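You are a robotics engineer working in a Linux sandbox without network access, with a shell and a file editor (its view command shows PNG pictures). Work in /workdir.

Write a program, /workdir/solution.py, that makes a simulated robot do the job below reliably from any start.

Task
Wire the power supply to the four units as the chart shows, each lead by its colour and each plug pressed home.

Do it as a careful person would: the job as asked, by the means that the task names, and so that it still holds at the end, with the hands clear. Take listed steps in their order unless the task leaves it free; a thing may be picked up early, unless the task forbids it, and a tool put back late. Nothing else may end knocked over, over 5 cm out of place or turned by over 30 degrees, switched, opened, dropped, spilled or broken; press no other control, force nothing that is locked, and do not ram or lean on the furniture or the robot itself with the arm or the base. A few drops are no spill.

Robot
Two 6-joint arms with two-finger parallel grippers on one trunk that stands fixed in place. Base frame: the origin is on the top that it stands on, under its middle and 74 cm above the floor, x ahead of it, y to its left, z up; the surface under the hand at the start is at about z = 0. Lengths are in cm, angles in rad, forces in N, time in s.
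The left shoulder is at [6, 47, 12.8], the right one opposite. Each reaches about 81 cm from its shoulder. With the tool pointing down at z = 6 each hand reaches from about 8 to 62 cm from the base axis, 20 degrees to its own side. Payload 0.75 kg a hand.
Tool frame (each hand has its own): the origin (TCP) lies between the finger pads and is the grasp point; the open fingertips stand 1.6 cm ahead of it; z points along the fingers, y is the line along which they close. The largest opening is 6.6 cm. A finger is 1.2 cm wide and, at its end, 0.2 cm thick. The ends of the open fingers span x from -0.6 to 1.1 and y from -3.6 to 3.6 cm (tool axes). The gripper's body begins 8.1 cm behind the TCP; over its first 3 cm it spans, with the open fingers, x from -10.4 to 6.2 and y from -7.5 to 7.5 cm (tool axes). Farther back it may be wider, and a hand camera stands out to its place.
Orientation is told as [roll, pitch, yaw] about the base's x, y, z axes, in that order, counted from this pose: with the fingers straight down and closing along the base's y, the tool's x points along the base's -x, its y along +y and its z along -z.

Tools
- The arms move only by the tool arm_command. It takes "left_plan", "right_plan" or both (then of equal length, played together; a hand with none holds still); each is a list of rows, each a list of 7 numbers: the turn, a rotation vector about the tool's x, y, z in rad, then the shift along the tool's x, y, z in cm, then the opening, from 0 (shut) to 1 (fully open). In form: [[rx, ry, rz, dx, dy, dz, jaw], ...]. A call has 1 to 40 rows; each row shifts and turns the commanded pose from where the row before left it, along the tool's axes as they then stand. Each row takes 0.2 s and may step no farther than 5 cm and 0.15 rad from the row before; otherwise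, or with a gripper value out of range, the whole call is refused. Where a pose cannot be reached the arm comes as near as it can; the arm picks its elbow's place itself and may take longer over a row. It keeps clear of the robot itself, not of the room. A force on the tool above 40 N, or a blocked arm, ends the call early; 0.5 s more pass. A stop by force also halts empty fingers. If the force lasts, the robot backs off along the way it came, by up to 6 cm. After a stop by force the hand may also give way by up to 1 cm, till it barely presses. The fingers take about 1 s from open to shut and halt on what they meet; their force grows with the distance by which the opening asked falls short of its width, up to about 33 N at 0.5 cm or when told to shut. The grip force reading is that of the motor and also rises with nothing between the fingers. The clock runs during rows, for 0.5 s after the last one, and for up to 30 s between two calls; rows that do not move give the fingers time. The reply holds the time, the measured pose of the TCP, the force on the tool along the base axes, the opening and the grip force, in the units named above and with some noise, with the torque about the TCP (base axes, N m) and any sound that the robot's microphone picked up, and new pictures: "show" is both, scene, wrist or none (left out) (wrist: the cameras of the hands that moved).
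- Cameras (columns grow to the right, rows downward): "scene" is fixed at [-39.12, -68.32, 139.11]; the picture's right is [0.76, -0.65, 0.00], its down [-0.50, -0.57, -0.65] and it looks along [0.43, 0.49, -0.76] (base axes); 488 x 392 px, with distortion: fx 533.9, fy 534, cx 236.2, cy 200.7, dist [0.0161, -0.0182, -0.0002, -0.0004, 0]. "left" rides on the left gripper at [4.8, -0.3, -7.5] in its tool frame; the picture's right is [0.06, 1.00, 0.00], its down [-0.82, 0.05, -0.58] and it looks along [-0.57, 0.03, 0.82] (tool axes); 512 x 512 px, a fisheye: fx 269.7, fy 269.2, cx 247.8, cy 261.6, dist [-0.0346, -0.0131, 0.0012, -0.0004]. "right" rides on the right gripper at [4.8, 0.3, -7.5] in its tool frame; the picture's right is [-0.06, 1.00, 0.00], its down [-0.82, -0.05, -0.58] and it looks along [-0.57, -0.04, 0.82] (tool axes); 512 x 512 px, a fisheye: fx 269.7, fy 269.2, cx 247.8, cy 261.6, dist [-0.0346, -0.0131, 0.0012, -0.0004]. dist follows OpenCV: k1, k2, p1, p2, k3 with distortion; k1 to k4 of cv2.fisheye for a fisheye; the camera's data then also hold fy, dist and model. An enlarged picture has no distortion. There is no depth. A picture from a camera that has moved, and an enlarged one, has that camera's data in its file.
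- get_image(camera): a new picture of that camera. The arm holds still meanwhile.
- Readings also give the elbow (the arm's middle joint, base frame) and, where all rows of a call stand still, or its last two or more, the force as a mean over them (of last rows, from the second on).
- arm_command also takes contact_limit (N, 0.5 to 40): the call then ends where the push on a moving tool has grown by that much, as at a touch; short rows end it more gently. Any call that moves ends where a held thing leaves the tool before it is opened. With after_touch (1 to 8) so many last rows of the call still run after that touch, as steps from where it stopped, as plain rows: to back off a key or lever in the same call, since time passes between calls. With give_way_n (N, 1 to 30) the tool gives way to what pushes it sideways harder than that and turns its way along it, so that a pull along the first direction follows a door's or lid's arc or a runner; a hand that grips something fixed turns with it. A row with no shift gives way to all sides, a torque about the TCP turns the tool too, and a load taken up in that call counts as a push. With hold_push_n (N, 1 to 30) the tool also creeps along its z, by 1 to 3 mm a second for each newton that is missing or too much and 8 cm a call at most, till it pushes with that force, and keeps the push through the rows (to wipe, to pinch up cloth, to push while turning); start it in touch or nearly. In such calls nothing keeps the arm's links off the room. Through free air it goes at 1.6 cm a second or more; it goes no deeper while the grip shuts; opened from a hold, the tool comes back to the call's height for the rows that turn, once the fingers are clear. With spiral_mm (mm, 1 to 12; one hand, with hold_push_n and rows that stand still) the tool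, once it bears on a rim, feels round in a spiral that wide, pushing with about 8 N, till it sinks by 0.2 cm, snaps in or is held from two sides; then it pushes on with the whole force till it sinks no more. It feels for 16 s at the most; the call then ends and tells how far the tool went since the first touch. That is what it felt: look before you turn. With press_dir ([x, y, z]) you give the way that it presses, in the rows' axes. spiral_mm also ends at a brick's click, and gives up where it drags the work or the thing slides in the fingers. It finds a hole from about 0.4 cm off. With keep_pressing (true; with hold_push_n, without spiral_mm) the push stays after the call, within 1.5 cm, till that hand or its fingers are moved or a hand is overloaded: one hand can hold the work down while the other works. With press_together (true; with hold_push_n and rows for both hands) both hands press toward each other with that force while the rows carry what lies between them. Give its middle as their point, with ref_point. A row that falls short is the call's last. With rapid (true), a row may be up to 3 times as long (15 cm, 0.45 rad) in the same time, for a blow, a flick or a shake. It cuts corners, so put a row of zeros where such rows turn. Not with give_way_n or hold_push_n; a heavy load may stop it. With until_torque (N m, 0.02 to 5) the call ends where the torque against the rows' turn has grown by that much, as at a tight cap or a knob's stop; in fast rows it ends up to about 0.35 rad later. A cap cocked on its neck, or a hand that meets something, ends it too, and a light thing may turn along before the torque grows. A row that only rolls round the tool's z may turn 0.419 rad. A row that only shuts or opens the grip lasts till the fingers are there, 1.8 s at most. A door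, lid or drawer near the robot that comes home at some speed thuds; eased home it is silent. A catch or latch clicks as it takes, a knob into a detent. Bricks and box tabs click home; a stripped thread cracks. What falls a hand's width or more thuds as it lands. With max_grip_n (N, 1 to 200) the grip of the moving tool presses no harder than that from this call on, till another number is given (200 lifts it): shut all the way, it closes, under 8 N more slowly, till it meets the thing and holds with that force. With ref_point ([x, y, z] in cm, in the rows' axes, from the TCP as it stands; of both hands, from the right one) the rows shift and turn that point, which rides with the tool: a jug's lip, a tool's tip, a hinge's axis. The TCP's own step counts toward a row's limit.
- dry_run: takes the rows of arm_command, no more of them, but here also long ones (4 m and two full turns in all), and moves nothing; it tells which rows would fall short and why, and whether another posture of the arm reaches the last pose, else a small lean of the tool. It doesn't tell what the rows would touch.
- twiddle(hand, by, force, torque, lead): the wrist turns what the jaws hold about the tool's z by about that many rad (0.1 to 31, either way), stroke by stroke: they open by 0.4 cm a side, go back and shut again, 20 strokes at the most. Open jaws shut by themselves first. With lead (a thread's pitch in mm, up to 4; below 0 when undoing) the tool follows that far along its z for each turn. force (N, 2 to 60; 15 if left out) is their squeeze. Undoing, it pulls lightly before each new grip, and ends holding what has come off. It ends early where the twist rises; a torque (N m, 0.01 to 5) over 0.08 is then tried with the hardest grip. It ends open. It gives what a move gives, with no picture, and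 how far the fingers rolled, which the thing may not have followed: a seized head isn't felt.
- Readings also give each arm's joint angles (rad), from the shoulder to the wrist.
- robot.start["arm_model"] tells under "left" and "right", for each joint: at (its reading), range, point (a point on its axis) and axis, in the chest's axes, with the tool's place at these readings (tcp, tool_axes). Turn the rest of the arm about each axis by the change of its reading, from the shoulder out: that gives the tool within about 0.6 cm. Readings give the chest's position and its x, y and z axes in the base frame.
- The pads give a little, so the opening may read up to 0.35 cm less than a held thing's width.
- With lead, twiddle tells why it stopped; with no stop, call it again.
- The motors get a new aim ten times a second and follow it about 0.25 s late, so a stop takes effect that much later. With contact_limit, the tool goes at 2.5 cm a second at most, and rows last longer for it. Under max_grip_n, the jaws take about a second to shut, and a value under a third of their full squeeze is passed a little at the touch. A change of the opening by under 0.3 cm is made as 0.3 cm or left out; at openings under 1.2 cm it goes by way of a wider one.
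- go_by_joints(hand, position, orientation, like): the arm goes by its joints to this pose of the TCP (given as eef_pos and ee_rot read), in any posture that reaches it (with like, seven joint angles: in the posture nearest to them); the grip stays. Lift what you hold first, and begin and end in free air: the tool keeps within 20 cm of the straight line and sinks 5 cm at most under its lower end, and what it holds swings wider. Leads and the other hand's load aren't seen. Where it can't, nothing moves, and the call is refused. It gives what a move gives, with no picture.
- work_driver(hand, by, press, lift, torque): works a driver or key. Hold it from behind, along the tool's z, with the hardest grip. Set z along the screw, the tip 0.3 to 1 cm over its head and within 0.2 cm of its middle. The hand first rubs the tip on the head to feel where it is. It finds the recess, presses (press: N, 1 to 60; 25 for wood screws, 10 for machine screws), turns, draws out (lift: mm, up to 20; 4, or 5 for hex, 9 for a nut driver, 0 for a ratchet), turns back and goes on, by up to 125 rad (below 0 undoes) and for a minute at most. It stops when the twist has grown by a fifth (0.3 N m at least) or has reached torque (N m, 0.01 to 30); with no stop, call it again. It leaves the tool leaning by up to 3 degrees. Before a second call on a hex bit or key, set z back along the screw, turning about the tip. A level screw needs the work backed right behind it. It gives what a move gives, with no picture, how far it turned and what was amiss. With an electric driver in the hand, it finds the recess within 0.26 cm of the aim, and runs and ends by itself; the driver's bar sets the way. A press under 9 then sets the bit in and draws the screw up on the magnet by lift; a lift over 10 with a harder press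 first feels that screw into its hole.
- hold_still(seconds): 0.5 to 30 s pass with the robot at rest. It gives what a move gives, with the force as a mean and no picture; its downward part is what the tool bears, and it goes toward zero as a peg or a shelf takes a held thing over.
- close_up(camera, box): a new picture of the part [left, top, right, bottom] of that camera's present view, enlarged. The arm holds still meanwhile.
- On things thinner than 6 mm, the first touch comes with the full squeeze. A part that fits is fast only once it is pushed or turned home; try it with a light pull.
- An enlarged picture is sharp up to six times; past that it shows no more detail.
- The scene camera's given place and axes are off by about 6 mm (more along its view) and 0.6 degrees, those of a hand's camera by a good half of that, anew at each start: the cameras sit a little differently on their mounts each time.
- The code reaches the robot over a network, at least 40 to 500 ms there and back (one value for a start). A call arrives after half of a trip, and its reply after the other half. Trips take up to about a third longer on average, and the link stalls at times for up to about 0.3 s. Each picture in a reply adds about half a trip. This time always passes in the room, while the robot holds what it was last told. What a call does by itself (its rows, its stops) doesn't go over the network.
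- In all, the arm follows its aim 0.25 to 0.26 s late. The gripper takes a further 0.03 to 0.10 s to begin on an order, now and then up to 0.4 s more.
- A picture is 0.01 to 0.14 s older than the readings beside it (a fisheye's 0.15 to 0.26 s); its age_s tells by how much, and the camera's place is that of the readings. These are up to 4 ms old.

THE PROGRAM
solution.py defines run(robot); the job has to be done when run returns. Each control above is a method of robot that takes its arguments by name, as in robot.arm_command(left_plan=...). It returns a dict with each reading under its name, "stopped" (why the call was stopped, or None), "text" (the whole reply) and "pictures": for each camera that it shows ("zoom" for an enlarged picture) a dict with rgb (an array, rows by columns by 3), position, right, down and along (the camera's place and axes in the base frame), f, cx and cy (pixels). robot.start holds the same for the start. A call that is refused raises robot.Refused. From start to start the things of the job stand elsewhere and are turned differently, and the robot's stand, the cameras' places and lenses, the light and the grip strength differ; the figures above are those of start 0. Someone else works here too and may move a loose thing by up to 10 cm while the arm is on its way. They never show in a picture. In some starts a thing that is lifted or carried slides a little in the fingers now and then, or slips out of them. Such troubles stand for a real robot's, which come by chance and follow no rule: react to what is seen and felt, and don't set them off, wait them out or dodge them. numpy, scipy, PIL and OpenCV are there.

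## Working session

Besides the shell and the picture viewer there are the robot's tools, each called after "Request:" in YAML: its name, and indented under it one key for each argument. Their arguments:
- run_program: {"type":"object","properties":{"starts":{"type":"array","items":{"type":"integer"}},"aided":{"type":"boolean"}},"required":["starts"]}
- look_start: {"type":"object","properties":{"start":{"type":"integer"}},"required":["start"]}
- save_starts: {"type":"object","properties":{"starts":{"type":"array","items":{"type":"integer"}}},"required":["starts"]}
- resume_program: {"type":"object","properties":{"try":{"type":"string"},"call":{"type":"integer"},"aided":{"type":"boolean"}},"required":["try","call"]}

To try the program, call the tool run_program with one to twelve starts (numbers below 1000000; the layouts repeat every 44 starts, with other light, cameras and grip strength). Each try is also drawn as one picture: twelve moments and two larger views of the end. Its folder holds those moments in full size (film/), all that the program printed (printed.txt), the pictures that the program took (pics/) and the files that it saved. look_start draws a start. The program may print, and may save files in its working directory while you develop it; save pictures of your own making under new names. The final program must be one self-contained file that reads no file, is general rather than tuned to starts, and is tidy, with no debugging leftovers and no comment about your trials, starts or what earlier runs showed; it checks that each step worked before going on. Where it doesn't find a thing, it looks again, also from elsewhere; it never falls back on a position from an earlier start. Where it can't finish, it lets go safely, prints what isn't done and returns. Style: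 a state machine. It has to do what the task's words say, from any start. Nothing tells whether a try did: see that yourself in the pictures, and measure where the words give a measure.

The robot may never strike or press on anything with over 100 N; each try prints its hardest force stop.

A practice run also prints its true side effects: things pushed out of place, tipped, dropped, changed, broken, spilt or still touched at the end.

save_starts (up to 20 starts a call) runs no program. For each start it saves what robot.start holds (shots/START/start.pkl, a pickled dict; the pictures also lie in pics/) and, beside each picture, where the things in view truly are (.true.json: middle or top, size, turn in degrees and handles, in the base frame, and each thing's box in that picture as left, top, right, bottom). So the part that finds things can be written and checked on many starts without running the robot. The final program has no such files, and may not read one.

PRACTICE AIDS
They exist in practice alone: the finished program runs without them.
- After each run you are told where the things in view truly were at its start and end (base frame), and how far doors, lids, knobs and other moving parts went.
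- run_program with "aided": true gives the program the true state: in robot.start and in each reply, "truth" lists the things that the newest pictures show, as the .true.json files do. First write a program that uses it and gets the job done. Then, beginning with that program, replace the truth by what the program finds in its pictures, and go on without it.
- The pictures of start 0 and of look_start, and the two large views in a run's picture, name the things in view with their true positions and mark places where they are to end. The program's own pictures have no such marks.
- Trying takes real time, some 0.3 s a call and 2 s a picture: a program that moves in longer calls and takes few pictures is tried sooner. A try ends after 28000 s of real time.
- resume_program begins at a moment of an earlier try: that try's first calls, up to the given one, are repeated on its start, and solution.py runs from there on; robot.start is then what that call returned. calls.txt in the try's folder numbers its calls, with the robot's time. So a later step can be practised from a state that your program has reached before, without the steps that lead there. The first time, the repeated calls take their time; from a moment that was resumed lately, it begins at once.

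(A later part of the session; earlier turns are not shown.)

```bash
cd /workdir && cat src/70_arm.py src/75_cell.py
```

```text
# ---------------------------------------------------------------- moving an arm

class Setback(Exception):
    """A step did not come off as planned."""


def reading_of(reply, side):
    R = Rotation.from_euler("xyz", reply[side + "_ee_rot"]).as_matrix() @ FINGERS_DOWN
    return Pose(R, reply[side + "_eef_pos"])


def row_between(start, end, jaw):
    step = start.inverse() @ end
    return [float(value) for value in (*rotvec_of(step.R), *step.p, jaw)]


class Arm:
    """Moves one arm to true poses. aim is the commanded pose, which the soft joints trail."""

    def __init__(self, cell, side):
        self.cell, self.side = cell, side
        self.kinematics = cell.calibration.kinematics[side]
        self.planner = Planner(cell.room, self.kinematics)
        self.aim, self.aim_is_sure = self.reading(), True
        self.jaw = min(1.0, self.opening() / FULL_OPENING)
        self.held = None

    def reading(self):
        return reading_of(self.cell.reply, self.side)

    def joints(self):
        return np.array(self.cell.reply[self.side + "_joint angles"])[JOINTS]

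    def opening(self):
        return self.cell.reply[self.side + "_opening"]

    def push(self):
        """The upward force on the tool, friction included."""
        return self.cell.reply[self.side + "_contact_force"][2]

    def tool(self):
        return self.cell.calibration.tool(self.side, self.reading(), self.joints())

    def plug(self):
        return self.held.moved(self.tool())

    def _aim_for(self, pose):
        q = self.kinematics.solve(pose.R, pose.p)[0] - self.cell.calibration.offsets(self.side)
        return self.kinematics.forward(q)[0]

    def _command(self, rows, **options):
        self.cell.reply = self.cell.robot.arm_command(**{self.side + "_plan": rows}, **options)
        self.jaw = rows[-1][6]
        if self.cell.reply["stopped"] or "out of reach" in self.cell.reply["text"]:
            self.aim, self.aim_is_sure = self.reading(), False
            raise Setback(f"the {self.side} arm was stopped")

    def _follow(self, aims, opening=None, stride=4.0, rest=0):
        """Commands the aims in turn, in rows of at most stride that ease in and out."""
        jaw = self.jaw if opening is None else opening / FULL_OPENING
        aims = [self.aim] + aims
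        offsets = np.array([a.offset_to(b) for a, b in zip(aims, aims[1:])])
        lengths = np.maximum(norm(offsets[:, :3], axis=1) / stride, norm(offsets[:, 3:], axis=1) / 0.14) + 1e-6
        marks = np.r_[0, np.cumsum(lengths)]
        pace = np.ones(int(marks[-1]) + 1) if marks[-1] < 2 else np.r_[0.5, np.ones(int(marks[-1])), 0.5]
        steps = [self.aim]
        for mark in np.cumsum(pace) / pace.sum() * marks[-1]:
            k = min(np.searchsorted(marks, mark) - 1, len(lengths) - 1)
            steps.append(aims[k].nudged(offsets[k] * (mark - marks[k]) / lengths[k]))
        steps += [steps[-1]] * rest
        for first in range(0, len(steps) - 1, 40):
            part = steps[first:first + 41]
            self.aim = part[-1]
            self._command([row_between(a, b, jaw) for a, b in zip(part, part[1:])])

    def nudge(self, shift, spin=(0, 0, 0), opening=None, stride=1.0):
        """Shifts and turns the commanded pose (base axes)."""
        self._follow([self.aim.nudged(np.r_[shift, spin])], opening, stride)

    def steer(self, pose, gain=1.0, stride=1.5):
        """Moves the commanded pose by what the tool still lacks of pose."""
        offset = gain * self.tool().offset_to(pose)
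        self.nudge(offset[:3], offset[3:], stride=stride)

    def glide(self, pose, opening=None, stride=3.0, rest=0):
        """Goes straight to pose, without regard to the room."""
        self._follow([self._aim_for(pose)], opening, stride, rest)

    def travel(self, pose, opening=None, stride=4.0, rest=0, **limits):
        """Goes to pose by a free way."""
        self._regain_aim()
        width = self.opening() if opening is None else max(opening, self.opening())
        way = self.planner.route(self.tool(), pose, width, self.held, **limits)
        if way is None:
            raise Setback(f"the {self.side} arm has no free way")
        self._follow([self._aim_for(step) for step in way], opening, stride, rest)
        if norm(self.tool().p - pose.p) > 4:
            raise Setback(f"the {self.side} arm fell short")

    def grip(self, opening):
        self._command([[0.0] * 6 + [opening / FULL_OPENING]])

    def holds_plug(self):
        return self.jaw == 0 and 0.95 < self.opening() < 1.35

    def reckoning(self, view):
        """Takes places as the view shows them to where the arm's own readings put them."""
        return self.tool() @ self.cell.calibration.mount(self.side) @ view.pose.inverse()

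    def relax(self):
        """Takes the commanded pose back to where the tool is, so that it no longer presses."""
        if not self.aim_is_sure:
            try:
                self._command([[0.0] * 3 + (-0.15 * UP @ self.tool().R).tolist() + [self.jaw]] * 4, contact_limit=0.5)
            except Setback:
                return
        self._follow([self.reading()], stride=0.5)

    def feel(self, force, width):
        """Presses down with that force, feeling round for the hole in a spiral of that width (mm)."""
        try:
            self._command([[0.0] * 6 + [self.jaw]] * 3, hold_push_n=force, spiral_mm=width,
                          press_dir=(-UP @ self.tool().R).tolist())
        except Setback:
            pass
        self.aim, self.aim_is_sure = self.reading(), False

    def _regain_aim(self):
        """Names the commanded pose outright where a stop has reset it or the wrist has flipped over."""
        read = self.reading()
        q = self.kinematics.solve(read.R, read.p)[0]
        if self.aim_is_sure and np.abs(q - self.joints()).max() < 0.5:
            return
        try:
            self.cell.reply = self.cell.robot.go_by_joints(
                hand=self.side, position=read.p.tolist(), like=np.insert(q, 2, 0.0).tolist(),
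                orientation=Rotation.from_matrix(read.R @ FINGERS_DOWN).as_euler("xyz").tolist())
            self.aim, self.aim_is_sure = read, True
        except self.cell.robot.Refused:
            pass


# ---------------------------------------------------------------- the robot and what it sees

class Cell:
    """The two arms, their cameras, the running calibration and the room."""

    def __init__(self, robot):
        self.robot, self.reply = robot, robot.start
        start = robot.start
        chest = Pose(Rotation.from_matrix(np.array(start["chest axes"]).T).as_matrix(), start["chest position"])
        kinematics = {side: Kinematics(start["arm_model"][side], chest) for side in SIDES}
        mounts = {side: reading_of(start, side).inverse() @ View(start["pictures"][side]).pose for side in SIDES}
        self.calibration = Calibration(kinematics, mounts)
        self.room = Room(self.calibration)
        self.arms = {side: Arm(self, side) for side in SIDES}
        self.finder = BaseFinder()

    def _hand_view(self, arm, picture, light=None):
        mount = self.calibration.mount(arm.side)
        view = View(picture, mount, arm.opening(), light)
        view.pose = arm.tool() @ mount
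        return view

    def first_picture(self, arm):
        return self._hand_view(arm, self.robot.start["pictures"][arm.side])

    def picture(self, arm):
        return self._hand_view(arm, self.robot.get_image(camera=arm.side)["pictures"][arm.side])

    def look(self, arm):
        """A new picture from the arm's camera, placed by the base where that shows in it."""
        view = self.picture(arm)
        view.marks = self._sight_base(arm, view)
        if not view.marks and self._marks_due(view) >= 12 and self._seek_base(view, 13.0, 30):
            view.marks = self._sight_base(arm, view)
        return view

    def _marks_due(self, view):
        marks = self.calibration.base()(np.c_[self.finder.marks[:, :2], np.full(len(self.finder.marks), TOP)])
        distance = norm(marks - view.pose.p, axis=1)
        return np.sum(view.shows(marks) & (distance < 36) & (view.pose.p[2] - TOP > 0.3 * distance))

    def _sight_base(self, arm, view):
        """Corrects the calibration and the view's pose by the base's print; returns how many marks agree."""
        calibration, read, q = self.calibration, arm.reading(), arm.joints()
        expected, _, cov = calibration.expect(arm.side, read, q)
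        spread = 2 * np.sqrt(np.diag(cov)) + np.r_[[0.2] * 3, rad([0.5] * 3)]
        unsure = spread[3:].max() > rad(2.5)
        camera, marks, cov = self.finder.locate(view, expected, spread, reach=4.0 if unsure else 1.5,
                                                yaws=rad([-6, -3, 0, 3, 6] if unsure else [0]),
                                                tilts=rad([-3, 0, 3] if unsure else [0]))
        if len(marks) < (7 if unsure else 4):
            return 0
        if not calibration.observe(arm.side, read, q, camera, cov):
            if len(marks) < 8:
                return 0
            calibration.place_base(calibration.base(), 1.5)
            if not calibration.observe(arm.side, read, q, camera, cov):
                return 0
        view.pose = calibration.base() @ camera
        return len(marks)

    def find_base(self, arm, view):
        """Searches the whole bench ahead of the robot for the base, whose units face the robot."""
        self.calibration.place_base(Pose(turn(UP * rad(-90)), [32.0, 5.0, 0.0]), 25.0)
        return self._seek_base(view, 25.0, 24) and self._sight_base(arm, view) > 0

    def _seek_base(self, view, reach, swing):
        """Searches the view for the base within reach and swing (degrees) of where it was thought to be."""
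        prior = self.calibration.base().inverse() @ view.pose
        camera, marks, _ = self.finder.locate(view, prior, np.r_[[2.0] * 3, rad([4] * 3)], reach, enough=12,
                                              yaws=rad(np.arange(-swing, swing + 1, 3)), tilts=rad([-3, 0, 3]))
        if len(marks) < 10:
            return False
        base = view.pose @ camera.inverse()
        self.calibration.place_base(Pose(base.R, base(UP * TOP)), 3.0)
        return True

    def close_up(self, arm, view, point, radius):
        """An enlarged picture of what lies within radius of point; the arm has not moved since view."""
        half = np.clip(view.focal[0] * radius / norm(point - view.pose.p), 42, 110)
        middle = np.clip(view.pixels(point), half, view.size - 1 - half)
        box = [int(value) for value in (*(middle - half), *(middle + half))]
        zoom = self._hand_view(arm, self.robot.close_up(camera=arm.side, box=box)["pictures"]["zoom"], view.light)
        zoom.pose, zoom.marks = view.pose, view.marks
        return zoom

    def viewpoints(self, arm, target, distance, **options):
        return arm.planner.viewpoints(arm.tool(), target, distance, self.calibration.mount(arm.side), **options)

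    def visit(self, arm, viewpoints):
        """Looks from the cheapest of the viewpoints that the arm has a free way to; None if there is none."""
        for _, pose in sorted(viewpoints, key=lambda pair: pair[0])[:4]:
            if arm.planner.route(arm.tool(), pose, FULL_OPENING) is not None:
                arm.travel(pose, FULL_OPENING)
                return self.look(arm)
        return None

    def look_round(self, arm, target, distance, count=2):
        """Views of target along different lines of sight."""
        views = []
        for _ in range(count):
            view = self.visit(arm, self.viewpoints(arm, target, distance, taken=[target - v.pose.p for v in views]))
            if view is not None:
                views.append(view)
        return views
```

```bash
cd /workdir && cat src/80_job.py
```

```text
# ---------------------------------------------------------------- the job

class State(Enum):
    FIND_BASE = auto()
    CALIBRATE = auto()
    READ_CHART = auto()
    SURVEY = auto()
    CHOOSE_LEAD = auto()
    FIND_PLUGS = auto()
    MAKE_PLAN = auto()
    PICK = auto()
    RELAY = auto()
    CARRY = auto()
    INSERT = auto()
    RELEASE = auto()
    VERIFY = auto()
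    RECOVER = auto()
    FINISH = auto()


HIGH_HOVER, LOW_HOVER = 7.5, 1.5
HOME_AT_LEAST, PRESS_FORCE = 0.36, 16.0
ROUNDS_PER_LEAD = 12


def backed(pose, distance):
    return pose.shifted(-distance * pose.R[:, 2])


def outward(side):
    return np.array([1.0, 1.0 if side == "left" else -1.0, 1.0])


class Job:
    """The state machine. Each state's method checks its own work and returns the next state."""

    def __init__(self, robot):
        self.cell = Cell(robot)
        self.room, self.calibration = self.cell.room, self.cell.calibration
        self.arm = self.wiring = self.colour = self.plan = self.tactics = self.seat = None
        self.base_found, self.calibrated, self.surveyed = False, set(), False
        self.hints = {colour: [] for colour in HUES}
        self.rounds = Counter()

    def run(self):
        state = State.FIND_BASE
        while state is not None:
            try:
                state = getattr(self, state.name.lower())()
            except (Setback, self.cell.robot.Refused) as setback:
                print(f"{state.name}: {setback}")
                self.rounds["setbacks"] += 1
                state = None if state is State.FINISH else State.RECOVER if self.rounds["setbacks"] < 40 \
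                    else State.FINISH

    # ------------------------------------------------------------ helpers

    def _park(self, arm):
        pose = Pose(tool_axes(0.0), outward(arm.side) * [30.0, 44.0, 30.0])
        if norm(arm.tool().p - pose.p) > 3:
            arm.travel(pose, FULL_OPENING)

    def _use(self, side):
        """Hands the work to that arm, with the other one out of its way."""
        if self.arm is not self.cell.arms[side]:
            self._park(self.cell.arms[SIDES[1 - SIDES.index(side)]])
            self.arm = self.cell.arms[side]
        return self.arm

    def _nearest_arm(self, point):
        def distance(arm):
            return norm((point - arm.kinematics.shoulder)[:2]) - (10 if arm is self.arm else 0)

        return self._use(min(self.cell.arms.values(), key=distance).side)

    def _finder(self, views, colour=None):
        return PlugFinder(views, colour or self.colour, self.calibration.base())

    def _open_sockets(self, colour):
        return [number for number in self.wiring[colour] if number not in self.room.seated]

    def _note_plugs(self, views):
        """Brings the loose plugs up to date with the views; returns those that they show, by colour."""
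        shown = {}
        for colour in HUES:
            seated = [self.room.home(number) for number, own in self.room.seated.items() if own == colour]
            found = [plug for plug in (self._finder(views, colour).search() if len(seated) < 2 else [])
                     if plug.score > 0.7 and self.room.to_chart(plug.centre) > 0.4
                     and (plug.centre[2] < 3.2 or self.room.to_base(plug.centre) < 10)
                     and all(norm(plug.centre - other.centre) > 1.5 for other in seated)]
            kept = [plug for plug in self.room.loose[colour]
                    if all(norm(plug.centre - other.centre) > 2.5 for other in found)
                    and not self._finder(views, colour).would_show(plug)]
            self.room.loose[colour] = (found + kept)[:2 - len(seated)]
            shown[colour] = found[:2 - len(seated)]
        return shown

    # ------------------------------------------------------------ getting to know the place

    def find_base(self):
        arms = self.cell.arms.values()
        self.base_found = self.rounds["setbacks"] == 0 and any(
            self.cell.find_base(arm, self.cell.first_picture(arm)) for arm in arms)
        for place, arm in itertools.product(([24.0, 24.0, 30.0], [32.0, 12.0, 28.0]), arms):
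            if not self.base_found:
                start = arm.tool()
                arm.nudge(UP * max(0.0, place[2] - start.p[2]), stride=3.0)
                arm.glide(Pose(tool_axes(0.0), outward(arm.side) * place), FULL_OPENING)
                self.base_found = self.cell.find_base(arm, self.cell.picture(arm))
        return State.CALIBRATE if self.base_found else State.FINISH

    def calibrate(self):
        """Sights the base from the most telling poses till each camera's place on its hand is known."""
        for side in ("right", "left"):
            arm, sightings = self._use(side), 0
            for _ in range(7):
                if side in self.calibrated:
                    break
                targets = self.calibration.base()([[x, 0.0, TOP] for x in (0.0, -7.0 * outward(side)[1])])
                viewpoints = [pair for target in targets
                              for pair in self.cell.viewpoints(arm, target, 21.0, pitches=(35, 0, -35))]
                view = self.cell.visit(arm, [(0.3 * cost + 3 * np.log(self.calibration.doubt(side, pose)), pose)
                                             for cost, pose in viewpoints])
                sightings += view is not None and view.marks > 0
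                if sightings >= 3 and self.calibration.doubt(side) < 0.13 or sightings >= 5:
                    self.calibrated.add(side)
            if sightings >= 3:
                self.calibrated.add(side)
            if side not in self.calibrated:
                raise Setback(f"the {side} camera does not make out the base")
        return State.READ_CHART

    def read_chart(self):
        arm, views = self._use("left"), []
        for x, distance in ((0, 34), (10, 30), (-10, 30), (18, 28), (-16, 28), (5, 40)):
            target = self.calibration.base()([x, 21.0, 11.0])
            facing = self.calibration.base().R[:, 1]
            viewpoints = self.cell.viewpoints(arm, target, distance, pitches=(-20, -35))
            view = self.cell.visit(arm, [(cost + 6 * angle_between(pose.R[:2, 2], facing[:2]), pose)
                                         for cost, pose in viewpoints])
            views += [] if view is None else [view]
            chart = find_chart(views)
            if chart is not None and wiring_of(chart[1]) is not None:
                self.room.chart, self.wiring = chart[0], wiring_of(chart[1])
                return State.SURVEY
        raise Setback("the chart cannot be read")

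    def survey(self):
        for x in (24.0, -26.0):
            target = self.calibration.base()([x, -8.0, 0.0])
            self._note_plugs(self.cell.look_round(self._nearest_arm(target), target, 32.0))
        self.surveyed = True
        return State.CHOOSE_LEAD

    # ------------------------------------------------------------ one plug after another

    def choose_lead(self):
        """The leads of the inner supply sockets go first, as their cords would be hardest to get past later."""
        waiting = [colour for colour in HUES if self._open_sockets(colour) and self.rounds[colour] < ROUNDS_PER_LEAD]
        if not waiting:
            return State.VERIFY

        def rank(colour):
            x = SOCKETS[self.wiring[colour][0], 0]
            return self.rounds[colour] // 6, len(self._open_sockets(colour)), abs(x), -x

        self.colour = min(waiting, key=rank)
        self.rounds[self.colour] += 1
        return State.FIND_PLUGS

    def find_plugs(self):
        known, wanted = self.room.loose[self.colour], len(self._open_sockets(self.colour))
        places = ([np.mean([plug.centre for plug in known], axis=0)] if known else []) + self.hints[self.colour]
        sweep = self.calibration.base()([(x, y, 0.0) for x in (0, -20, 20, -36, 34) for y in (-14, 4)])
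        if places:
            sweep = sweep[np.argsort(norm(sweep - places[0], axis=1))]
        for target in places + list(sweep):
            for _ in range(2):
                shown = self._note_plugs(self.cell.look_round(self._nearest_arm(target), target, 22.0))[self.colour]
                if not shown:
                    break
                middle = np.mean([plug.centre for plug in shown], axis=0)
                if norm(middle - target) < 10:
                    self.room.loose[self.colour] = self.room.loose[self.colour][:wanted]
                    return State.MAKE_PLAN
                target = middle
        raise Setback(f"no loose {self.colour} plug is to be seen")

    def make_plan(self):
        self.tactics = Tactics(self.room, self.colour, self.wiring[self.colour])
        plans = self.tactics.direct_plans()
        if min((plan.cost for plan in plans), default=np.inf) > 11:
            plans += self.tactics.relay_plans()
        if not plans:
            raise Setback(f"the {self.colour} plug is out of the hands' reach")
        self.plan = min(plans, key=lambda plan: (plan.socket is None and plan.cost > RELAY_COST, plan.cost))
        return State.PICK

    def _sight_loose(self, plug, enlarged):
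        """The plug as the hand's camera now shows it."""
        view = self.cell.picture(self.arm)
        if enlarged:
            view = self.cell.close_up(self.arm, view, plug.at(-0.3), 2.6)
        seen = self._finder([view]).fit([plug], shift=1.0, swing=0.3)[0]
        if seen.score < 0.7 or norm(seen.centre - plug.centre) > 2.0 or angle_between(seen.axis, plug.axis) > 0.4:
            raise Setback(f"the {self.colour} plug is not where it was")
        return seen, view

    def pick(self):
        arm, plug, grasp = self._use(self.plan.side), self.plan.plug, self.plan.grasp
        arm.travel(backed(grasp.pose, APPROACH), PINCH_OPENING)
        for stage, gaps in enumerate(((3.0,), (1.2, 0.3, 0.0), (0.0,), (0.0,), ())):
            plug, view = self._sight_loose(plug, enlarged=stage >= 2)
            goal = grasp_pose(plug.settled(view.pose.p), grasp.pose.R[:, 1], grasp.angle)
            off = goal.local(arm.tool().p)
            if stage >= 2 and np.all(np.abs(off[:2]) < 0.3) and off[2] > -0.35 \
                    and norm(goal.offset_to(arm.tool())[3:]) < 0.1:
                break
            if arm.planner.clearance(goal.R[None], goal.p[None], PINCH_OPENING, but=self.plan.plug.centre)[0] < -0.2:
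                raise Setback(f"the {self.colour} plug lies too close to something")
            for gap in gaps:
                arm.steer(backed(goal, gap), 1.0 if gap > 1 else 0.8)
        self.aside = self.tactics.aside(self.plan.plug, arm.tool())
        held = plug.moved(arm.tool().inverse())
        arm.grip(0.0)
        if not arm.holds_plug():
            raise Setback(f"the fingers did not close on the {self.colour} plug alone")
        arm.held = held
        self.room.loose[self.colour].remove(self.plan.plug)
        self.hints[self.colour] = [self.plan.plug.centre]
        arm.nudge(4 * UP, stride=2.0)
        self._check_hold()
        return State.RELAY if self.plan.socket is None else State.CARRY

    def _check_hold(self):
        if not self.arm.holds_plug():
            self.arm.held = None
            self.hints[self.colour].insert(0, self.arm.tool().p * [1, 1, 0])
            raise Setback(f"the {self.colour} plug has slipped from the fingers")

    def _anchor(self):
        """Where the cord is tied down, if the lead's other plug is seated."""
        ends = [self.room.home(number) for number in self.wiring[self.colour] if number in self.room.seated]
        return ends[0].at(RELIEF_END) if ends else None

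    def _let_go(self):
        arm = self.arm
        arm.relax()
        arm.grip(PINCH_OPENING)
        arm.held = None
        arm.nudge(2.0 * UP - 4.0 * arm.tool().R[:, 2], stride=2.0)

    def _lay_down(self, spot, angle):
        arm = self.arm
        turned = turn(UP * np.arctan2(spot.axis[1], spot.axis[0])) @ lying_grasp(angle)[0].R
        pose = seating_pose(arm.held, spot, turned)
        arm.travel(pose.shifted(3.0 * UP), anchor=self._anchor())
        for gap in (1.0, 0.15):
            arm.steer(pose.shifted(gap * UP), 0.9)
        self._check_hold()
        self._let_go()
        self.room.loose[self.colour].append(spot)

    def relay(self):
        self._lay_down(self.plan.spot, self.plan.grasp.angle)
        return State.CHOOSE_LEAD

    def carry(self):
        """Takes the plug over its socket. A first plug goes high, and its twin is let down on a chosen spot."""
        arm = self.arm
        delivery = self.tactics.delivery(arm.side, arm.held, self.plan.socket, self.aside)
        if not np.isfinite(delivery.cost):
            raise Setback(f"the {self.colour} plug cannot be seated as it is held")
        if delivery.hang is not None:
            self.room.loose[self.colour] = []
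            arm.travel(delivery.hang.shifted(HANG_HEIGHT * UP), heights=(HANG_HEIGHT,), rest=4)
            self._check_hold()
            arm.glide(delivery.hang.shifted(TOUCHDOWN_HEIGHT * UP), stride=2.0)
            self.hints[self.colour] = [delivery.landing]
        arm.travel(delivery.seat.shifted(HIGH_HOVER * UP), anchor=self._anchor(), stride=3.0)
        self._check_hold()
        self.seat = delivery.seat
        return State.INSERT

    def _over(self, socket, gap):
        """The tool's pose with the held plug upright and its pin's tip that far above socket."""
        return seating_pose(self.arm.held, Plug(socket + (PIN_TIP + gap) * UP, -UP), self.seat.R)

    def _sight_held(self, view):
        """Corrects how the plug sits in the fingers, where it is likeliest to have slid along its own length."""
        arm = self.arm
        to_view = arm.reckoning(view).inverse() @ arm.tool()
        guess = arm.held.moved(to_view)
        closing = to_view.R[:, 1]
        trust = np.column_stack([0.4 * guess.axis, 0.4 * closing, 0.05 * np.cross(guess.axis, closing)])
        zoom = self.cell.close_up(arm, view, guess.at(0.9), 2.4)
        seen = self._finder([zoom]).fit([guess], shift=trust, swing=0.05)[0]
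        if seen.score < 0.75:
            guesses = [Plug(guess.at(slide), turn(closing * swing) @ guess.axis)
                       for slide in (-0.6, 0.0, 0.8) for swing in (-0.3, 0.0, 0.3)]
            seen = self._finder([zoom]).fit(guesses, shift=0.4, swing=0.3)[0]
        if seen.score > 0.6:
            arm.held = seen.moved(to_view.inverse())
        return norm(seen.tip - guess.tip)

    def _take_aim(self):
        """Hovers over the socket; returns where that is by the arm's own reckoning."""
        arm, number = self.arm, self.plan.socket
        for gap in (LOW_HOVER + 1.0, LOW_HOVER, LOW_HOVER):
            arm.steer(self._over(self.room.socket(number), gap), stride=2.0)
            self._check_hold()
            view = self.cell.look(arm)
            if self._sight_held(view) < 0.6:
                break
        return arm.reckoning(view)(self.room.socket(number))

    def _press(self, socket):
        """Brings the pin down into the socket, steering as it goes; returns how deep it went."""
        arm = self.arm
        arm.steer(self._over(socket, 1.2), 0.8)
        for gap in (0.6, 0.3, 0.2, 0.2, 0.15):
            miss = arm.plug().tip - socket
            if miss[2] < 0.45 and norm(miss[:2]) < 0.07:
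                break
            arm.nudge(0.75 * (gap * UP - miss))
        for _ in range(10):
            miss = arm.plug().tip - socket
            if arm.push() > PRESS_FORCE or miss[2] < -HOME_DEPTH - 0.4:
                break
            arm.nudge([-0.6 * miss[0], -0.6 * miss[1], -0.4], stride=0.3)
        return (socket - arm.plug().tip)[2]

    def insert(self):
        arm = self.arm
        self.cell.look(arm)
        for _ in range(3):
            socket = self._take_aim()
            if self._press(socket) > HOME_AT_LEAST:
                return State.RELEASE
            arm.relax()
            arm.feel(PRESS_FORCE, 4)
            if (socket - arm.plug().tip)[2] > HOME_AT_LEAST:
                return State.RELEASE
            arm.relax()
            arm.nudge(4 * UP)
        raise Setback(f"the {self.colour} plug does not go into socket {SOCKET_NAMES[self.plan.socket]}")

    def _inspect(self, number, view):
        """The plug that stands in that socket as an enlarged picture shows it, and how deep its pin is."""
        home = self.room.home(number)
        zoom = self.cell.close_up(self.arm, view, home.centre, 3.2)
        guesses = [Plug(home.at(-rise), -UP) for rise in (0.0, 0.4)]
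        seen = self._finder([zoom], self.room.seated[number]).fit(guesses, shift=np.diag([0.05, 0.05, 0.5]),
                                                                  swing=0.15, pivot=PIN_TIP)[0]
        return seen, TOP - seen.tip[2]

    def release(self):
        number = self.plan.socket
        self._let_go()
        self.room.seated[number] = self.colour
        seen, depth = self._inspect(number, self.cell.look(self.arm))
        if seen.score < 0.6 or depth < HOME_AT_LEAST:
            del self.room.seated[number]
            self.hints[self.colour].append(seen.centre)
            print(f"RELEASE: the {self.colour} plug is not home in socket {SOCKET_NAMES[number]}")
        return State.CHOOSE_LEAD

    # ------------------------------------------------------------ ending

    def verify(self):
        return State.FINISH

    def recover(self):
        """Frees the working hand, laying down what it holds, and takes up the work where it stands."""
        arm = self.arm
        if arm is not None and arm.tool().p[2] < 12 or arm.jaw == 0:
            self._let_go()
        if not self.base_found:
            return State.FIND_BASE
        if len(self.calibrated) < 2:
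            return State.CALIBRATE
        if self.wiring is None:
            return State.READ_CHART
        return State.CHOOSE_LEAD if self.surveyed else State.SURVEY

    def finish(self):
        if self.base_found:
            for arm in self.cell.arms.values():
                self._park(arm)
        return None


def run(robot):
    Job(robot).run()
```

```bash
cd /workdir && cat dev/hook.py dev/trace.py dev/load.py dev/pics.py; cat solution.py | tail -80; ls runs
```

```text
import pickle, time as _time
np.set_printoptions(precision=2, suppress=True, linewidth=170)
LOG = []
def say(*a):
    with open('say.txt', 'a') as f: print(f'[{len(LOG)}]', *a, file=f)
class Logged:
    def __init__(s, robot):
        s._r = robot; s.start = robot.start; s.Refused = robot.Refused; s.truth = robot.start.get('truth', []); s.first = s._pack(robot.start)
    def _pack(s, rep):
        rep = dict(rep)
        rep['pictures'] = {c: dict(p, rgb=cv2.imencode('.png', p['rgb'])[1]) for c, p in rep.get('pictures', {}).items()}
        return rep
    def __getattr__(s, name):
        def call(**kw):
            rep = getattr(s._r, name)(**kw)
            if rep.get('truth'): s.truth = rep['truth']
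            LOG.append((name, kw, s._pack(rep)))
            return rep
        return call
    def save(s): pickle.dump((s.first, LOG), open('log.pkl', 'wb'))
    def things(s, name): return [t for t in s.truth if t['name'] == name]
def extra(rep): return [l for l in rep['text'].split('\n') if not l.startswith(('left_', 'right_', 'chest', 't:', 'left joints', 'right joints'))]


# dev tracing
STOP = dict(seated=99, state=None, calls=10**9)
class Halt(BaseException): pass
def _wrap(cls, name, after=None, before=None):
    f = getattr(cls, name)
    def g(self, *a, **k):
        if before: before(self, *a, **k)
        r = f(self, *a, **k)
        if after: after(self, r, *a, **k)
        return r
    setattr(cls, name, g)
def P(pl): return f'{pl.centre} ax{pl.axis} s{pl.score:.2f}'
def tr(job, colour=None):
    c = colour or job.colour
    return 'TRUE ' + ' '.join(f"{t['centre']} y{t['yaw']:.0f} t{t['tilt']}" for t in job.cell.robot.things(f'{c} plug')) if job.cell.robot.truth else ''
def snapshot(job, name):
    robot = job.cell.robot; reply = job.cell.reply
    job.cell.robot = None; job.cell.reply = {k: v for k, v in reply.items() if k != 'pictures'}
    keep = dict(calls=len(LOG) + OFFSET[0], state=name, x=job.calibration.x.copy(), cov=job.calibration.cov.copy(), wiring=job.wiring, colour=job.colour,
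                chart=None if job.room.chart is None else (job.room.chart.R, job.room.chart.p), seated=dict(job.room.seated),
                loose={c: [(p.centre, p.axis, p.score) for p in v] for c, v in job.room.loose.items()}, hints=copy.deepcopy(job.hints), side=job.arm and job.arm.side,
                aims={s: (a.aim.R, a.aim.p, a.aim_is_sure, a.jaw) for s, a in job.cell.arms.items()})
    job.cell.robot, job.cell.reply = robot, reply
    SNAPS.append(keep)
SNAPS = []; OFFSET = [0]; T0 = _time.time()
def _state(name):
    def before(job):
        say(f"== {name} {job.colour} t={job.cell.reply['t']:.0f} wall={_time.time()-T0:.0f}")
        if name == 'choose_lead': snapshot(job, name)
        if name == STOP['state'] or name == 'choose_lead' and len(job.room.seated) >= STOP['seated'] or len(LOG) > STOP['calls']: raise Halt
    f = getattr(Job, name)
    def g(job):
        before(job)
        try: return f(job)
        except Exception as e:
            say('!! SETBACK', name, e, extra(job.cell.reply)); raise
    setattr(Job, name, g)
for _s in State: _state(_s.name.lower())
_wrap(Job, 'calibrate', lambda j, r: say('cal', np.degrees(j.calibration.x[:6]), j.calibration.x[6:9], np.degrees(j.calibration.x[12:18]), j.calibration.x[18:21], j.calibration.x[24:], [round(j.calibration.doubt(s), 2) for s in SIDES]))
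_wrap(Job, 'read_chart', lambda j, r: say('chart', j.room.chart.p, j.wiring))
_wrap(Cell, 'look', lambda c, v, arm: say('look', arm.side, 'marks', v.marks, 'tool', arm.tool().p, 'resid', (arm.reckoning(v)(c.room.socket(5)) - c.room.socket(5))))
_wrap(Job, '_note_plugs', lambda j, r, views: [say('  note', c, [P(p) for p in j.room.loose[c]], len(r[c]), tr(j, c)) for c in HUES if j.room.loose[c] or c == j.colour])
_wrap(Job, 'make_plan', lambda j, r: say('plan', j.plan.side, round(np.degrees(j.plan.grasp.angle)), f'cost {j.plan.cost:.1f}', j.plan.plug.centre, j.plan.spot.centre if j.plan.socket is None else SOCKET_NAMES[j.plan.socket]))
_wrap(Job, '_sight_loose', lambda j, r, *a, **k: say('  loose', P(r[0]), 'inhand', j.arm.tool().local(r[0].centre), 'F', j.arm.push(), tr(j)))
_wrap(Job, 'pick', lambda j, r: say('  picked', j.arm.opening(), P(j.arm.held)))
_wrap(Job, '_sight_held', lambda j, r, v: say('  held', P(j.arm.held), f'change {r:.2f}', 'world', P(j.arm.plug()), tr(j)))
_wrap(Job, '_inspect', lambda j, r, n, v: say('  inspect', SOCKET_NAMES[n], P(r[0]), f'depth {r[1]:.2f}', tr(j, j.room.seated[n])))
_wrap(Job, 'carry', lambda j, r: say('  landing', j.hints[j.colour]))
CUR = {}
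_wrap(Job, '_press', lambda j, r, s: (say(f'  pressed {r:.2f}'), CUR.clear()), lambda j, s: CUR.update(socket=s))
_wrap(Arm, 'nudge', lambda a, r, sh, *x, **k: CUR and say('    nudge', np.array(sh, float), 'tip', a.plug().tip - CUR['socket'], 'F', np.array(a.cell.reply[a.side + '_contact_force']), a.opening()))
_wrap(Arm, 'feel', lambda a, r, *x: say('    feel', extra(a.cell.reply), a.plug().tip))
_wrap(Arm, 'relax', lambda a, r: say('    relax', extra(a.cell.reply), a.tool().p, np.array(a.cell.reply[a.side + '_contact_force'])))
_wrap(Arm, 'grip', lambda a, r, o: say('    grip', o, a.opening(), a.tool().p))

def restore(robot, folder, calls):
    first, _ = pickle.load(open(f'/workdir/runs/{folder}/log.pkl', 'rb'))
    snap = [s for s in pickle.load(open(f'/workdir/runs/{folder}/snaps.pkl', 'rb')) if s['calls'] == calls][0]
    first['pictures'] = {c: dict(p, rgb=cv2.imdecode(p['rgb'], 1)) for c, p in first['pictures'].items()}
    robot.first = robot._pack(first); robot.start = first; job = Job(robot); OFFSET[0] = calls
    job.cell.reply = robot.hold_still(seconds=.5)
    job.calibration.x, job.calibration.cov, job.wiring, job.hints = snap['x'], snap['cov'], snap['wiring'], snap['hints']
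    job.room.chart = Pose(*snap['chart']); job.room.seated.update(snap['seated'])
    for c, v in snap['loose'].items(): job.room.loose[c] = [Plug(*p) for p in v]
    for s, (R, p, sure, jaw) in snap['aims'].items():
        a = job.cell.arms[s]; a.aim, a.aim_is_sure, a.jaw = Pose(R, p), sure, jaw
    job.arm = job.cell.arms[snap['side']]; job.base_found = job.surveyed = True; job.calibrated = set(SIDES)
    job.find_base = lambda: State.CHOOSE_LEAD
    return job
RESUME = None
def run(robot):
    robot = Logged(robot)
    try: (restore(robot, *RESUME) if RESUME else Job(robot)).run()
    except Halt: pass
    except Exception:
        import traceback; say(traceback.format_exc()); raise
    finally:
        robot.save(); pickle.dump(SNAPS, open('snaps.pkl', 'wb')); say('snaps', [(s['calls'], len(s['seated'])) for s in SNAPS], f'wall {_time.time()-T0:.0f}')
import glob,pickle,sys,json,time
sys.path.insert(0,'/workdir')
exec(compile(''.join(open(f).read() for f in sorted(glob.glob('/workdir/src/*.py'))),'/workdir/tmp/all.py','exec'))
open('/workdir/tmp/all.py','w').write(''.join(open(f).read() for f in sorted(glob.glob('/workdir/src/*.py'))))
from mont import mont
np.set_printoptions(precision=2,suppress=True,linewidth=170)
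def read_pose(r,h): return Pose(Rotation.from_euler('xyz',r[h+'_ee_rot']).as_matrix()@FINGERS_DOWN,r[h+'_eef_pos'])
def truth(rep,name): return [t for t in rep.get('truth',[]) if t['name']==name]
def base_pose(t): return Pose(turn(UP*rad(t['yaw'])),[*t['centre'][:2],0])
def load_run(f):
    d=pickle.load(open(f'/workdir/runs/{f}/log.pkl','rb'))
    def unpack(r):
        r=dict(r); r['pictures']={c:dict(p,rgb=cv2.imdecode(p['rgb'],1) if p['rgb'].ndim<3 else p['rgb']) for c,p in r.get('pictures',{}).items()}; return r
    if isinstance(d,tuple): return unpack(d[0]),[(n,kw,unpack(r)) for n,kw,r in d[1]]
    return unpack(d[0][1]),[(t,{},unpack(r)) for t,r in d[1:]]
class Fake:
    def __init__(s,start): s.start=start
def draw_plug(view,plug,im=None,colour=None):
    im=view.rgb[...,::-1].copy() if im is None else im
    if colour: im[np.abs(view.colour_depth(colour))<.5]=(255,0,255)
    pts,_,tr=plug_outline(plug.centre[None],plug.axis[None],view.pose.p)
    for p,t,s in zip(view.pixels(pts[0]),tr[0],view.shows(pts[0])): cv2.circle(im,tuple(np.round(p*16).astype(int).tolist()),20,(0,255,0) if t and s else (0,0,255),-1,cv2.LINE_AA,4)
    for a in (PIN_TIP,RELIEF_END): cv2.circle(im,tuple(np.round(view.pixels(plug.at(a))*16).astype(int).tolist()),30,(255,255,0),-1,cv2.LINE_AA,4)
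    return im
def replay_views(f,cell,side='left',learn=True):
    """views of a logged run: list of (index, view, truth, tool)"""
    first,log=load_run(f); out=[]; a=cell.arms[side]; last=None
    for i,(n,kw,r) in enumerate(log):
        if side+'_eef_pos' in r: cell.reply=r
        for c,p in r['pictures'].items():
            if c==side:
                v=cell._hand_view(a,p); v.marks=cell._sight_base(a,v); last=v
            elif c=='zoom' and kw.get('camera')==side:
                v=View(p,cell.calibration.mount(side),a.opening(),last.light); v.pose=last.pose; v.marks=last.marks
            else: continue
            out.append((i+1,v,r.get('truth',[]),a.tool()))
    return out
# python dev/pics.py run cols size idx...   -> tmp/m.png of the pictures of these calls (1-based)
exec(open('/workdir/dev/load.py').read())
d=pickle.load(open(f'/workdir/runs/{sys.argv[1]}/log.pkl','rb'))[1]; ims=[]
for i in map(int,sys.argv[4:]):
    for c,p in d[i-1][2]['pictures'].items():
        im=cv2.imdecode(p['rgb'],1)[...,::-1].copy(); im=cv2.resize(im,(int(sys.argv[3]),)*2,interpolation=cv2.INTER_AREA)
        cv2.putText(im,f'{i} {c}',(4,16),0,.55,(255,255,255),2); ims.append(im)
cols=int(sys.argv[2])
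while len(ims)%cols: ims.append(0*ims[0])
cv2.imwrite('/workdir/tmp/m.png',np.vstack([np.hstack(ims[i:i+cols]) for i in range(0,len(ims),cols)]))
        if seen.score < 0.6 or depth < HOME_AT_LEAST:
            del self.room.seated[number]
            self.hints[self.colour].append(seen.centre)
            print(f"RELEASE: the {self.colour} plug is not home in socket {SOCKET_NAMES[number]}")
        return State.CHOOSE_LEAD

    # ------------------------------------------------------------ ending

    def verify(self):
        return State.FINISH

    def recover(self):
        """Frees the working hand, laying down what it holds, and takes up the work where it stands."""
        arm = self.arm
        if arm is not None and arm.tool().p[2] < 12 or arm.jaw == 0:
            self._let_go()
        if not self.base_found:
            return State.FIND_BASE
        if len(self.calibrated) < 2:
            return State.CALIBRATE
        if self.wiring is None:
            return State.READ_CHART
        return State.CHOOSE_LEAD if self.surveyed else State.SURVEY

    def finish(self):
        if self.base_found:
            for arm in self.cell.arms.values():
                self._park(arm)
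        return None


def run(robot):
    Job(robot).run()


import pickle, time as _time
np.set_printoptions(precision=2, suppress=True, linewidth=170)
LOG = []
def say(*a):
    with open('say.txt', 'a') as f: print(f'[{len(LOG)}]', *a, file=f)
class Logged:
    def __init__(s, robot):
        s._r = robot; s.start = robot.start; s.Refused = robot.Refused; s.truth = robot.start.get('truth', []); s.first = s._pack(robot.start)
    def _pack(s, rep):
        rep = dict(rep)
        rep['pictures'] = {c: dict(p, rgb=cv2.imencode('.png', p['rgb'])[1]) for c, p in rep.get('pictures', {}).items()}
        return rep
    def __getattr__(s, name):
        def call(**kw):
            rep = getattr(s._r, name)(**kw)
            if rep.get('truth'): s.truth = rep['truth']
            LOG.append((name, kw, s._pack(rep)))
            return rep
        return call
    def save(s): pickle.dump((s.first, LOG), open('log.pkl', 'wb'))
    def things(s, name): return [t for t in s.truth if t['name'] == name]
def extra(rep): return [l for l in rep['text'].split('\n') if not l.startswith(('left_', 'right_', 'chest', 't:', 'left joints', 'right joints'))]

YIELD=np.array([15,3.4,3.4,13,11,100])*1e-5
def run(robot):
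    robot=Logged(robot)
    first,_=pickle.load(open('/workdir/runs/016_start15/log.pkl','rb'))
    first['pictures']={c:dict(p,rgb=cv2.imdecode(p['rgb'],1)) for c,p in first['pictures'].items()}
    robot.start=first; cell=Cell(robot); cell.calibration.x=pickle.load(open('/workdir/runs/016_start15/snaps.pkl','rb'))[0]['x']
    cell.reply=robot.hold_still(seconds=.5); L=cell.arms['left']; L.aim=L.reading(); L.jaw=0
    def look(tag):
        robot.get_image(camera='left'); t=max(robot.things('yellow plug'),key=lambda t:t['centre'][2]); say(tag,t['centre'],t['tilt'])
    def give(F):
        tool,pts,ax=L.kinematics.forward(L.joints()); J=np.c_[np.cross(ax,tool.p-pts),ax].T
        return J@(YIELD*(J[:3].T@F))
    T=L.tool(); look('start'); say(give(-UP))
    try:
        for i in range(22):
            e=L.tool().offset_to(T); e[2]=0
            d=0.8*e+give(-UP*(3.5 if L.push()<25 else 2.0 if L.push()<33 else 0.))*(norm(e[:2])<.12)
            L.nudge(d[:3],d[3:],stride=.3)
            o=T.offset_to(L.tool()); say(d[:3],'off',o[:3],np.degrees(o[3:]),'F',np.array(cell.reply['left_contact_force']),L.opening())
            if i%3==2: look('   truth')
    except Setback: say(extra(cell.reply))
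    look('end'); robot.save()
002_start1
003_start0
004_start15
005_start15
006_start15
007_start10
007_start12
007_start15
008_start1
008_start11
008_start15
008_start2
009_start15
010_start15
011_start15
012_start15
013_start15
014_start15
015_start15
016_start15
017_start15
```

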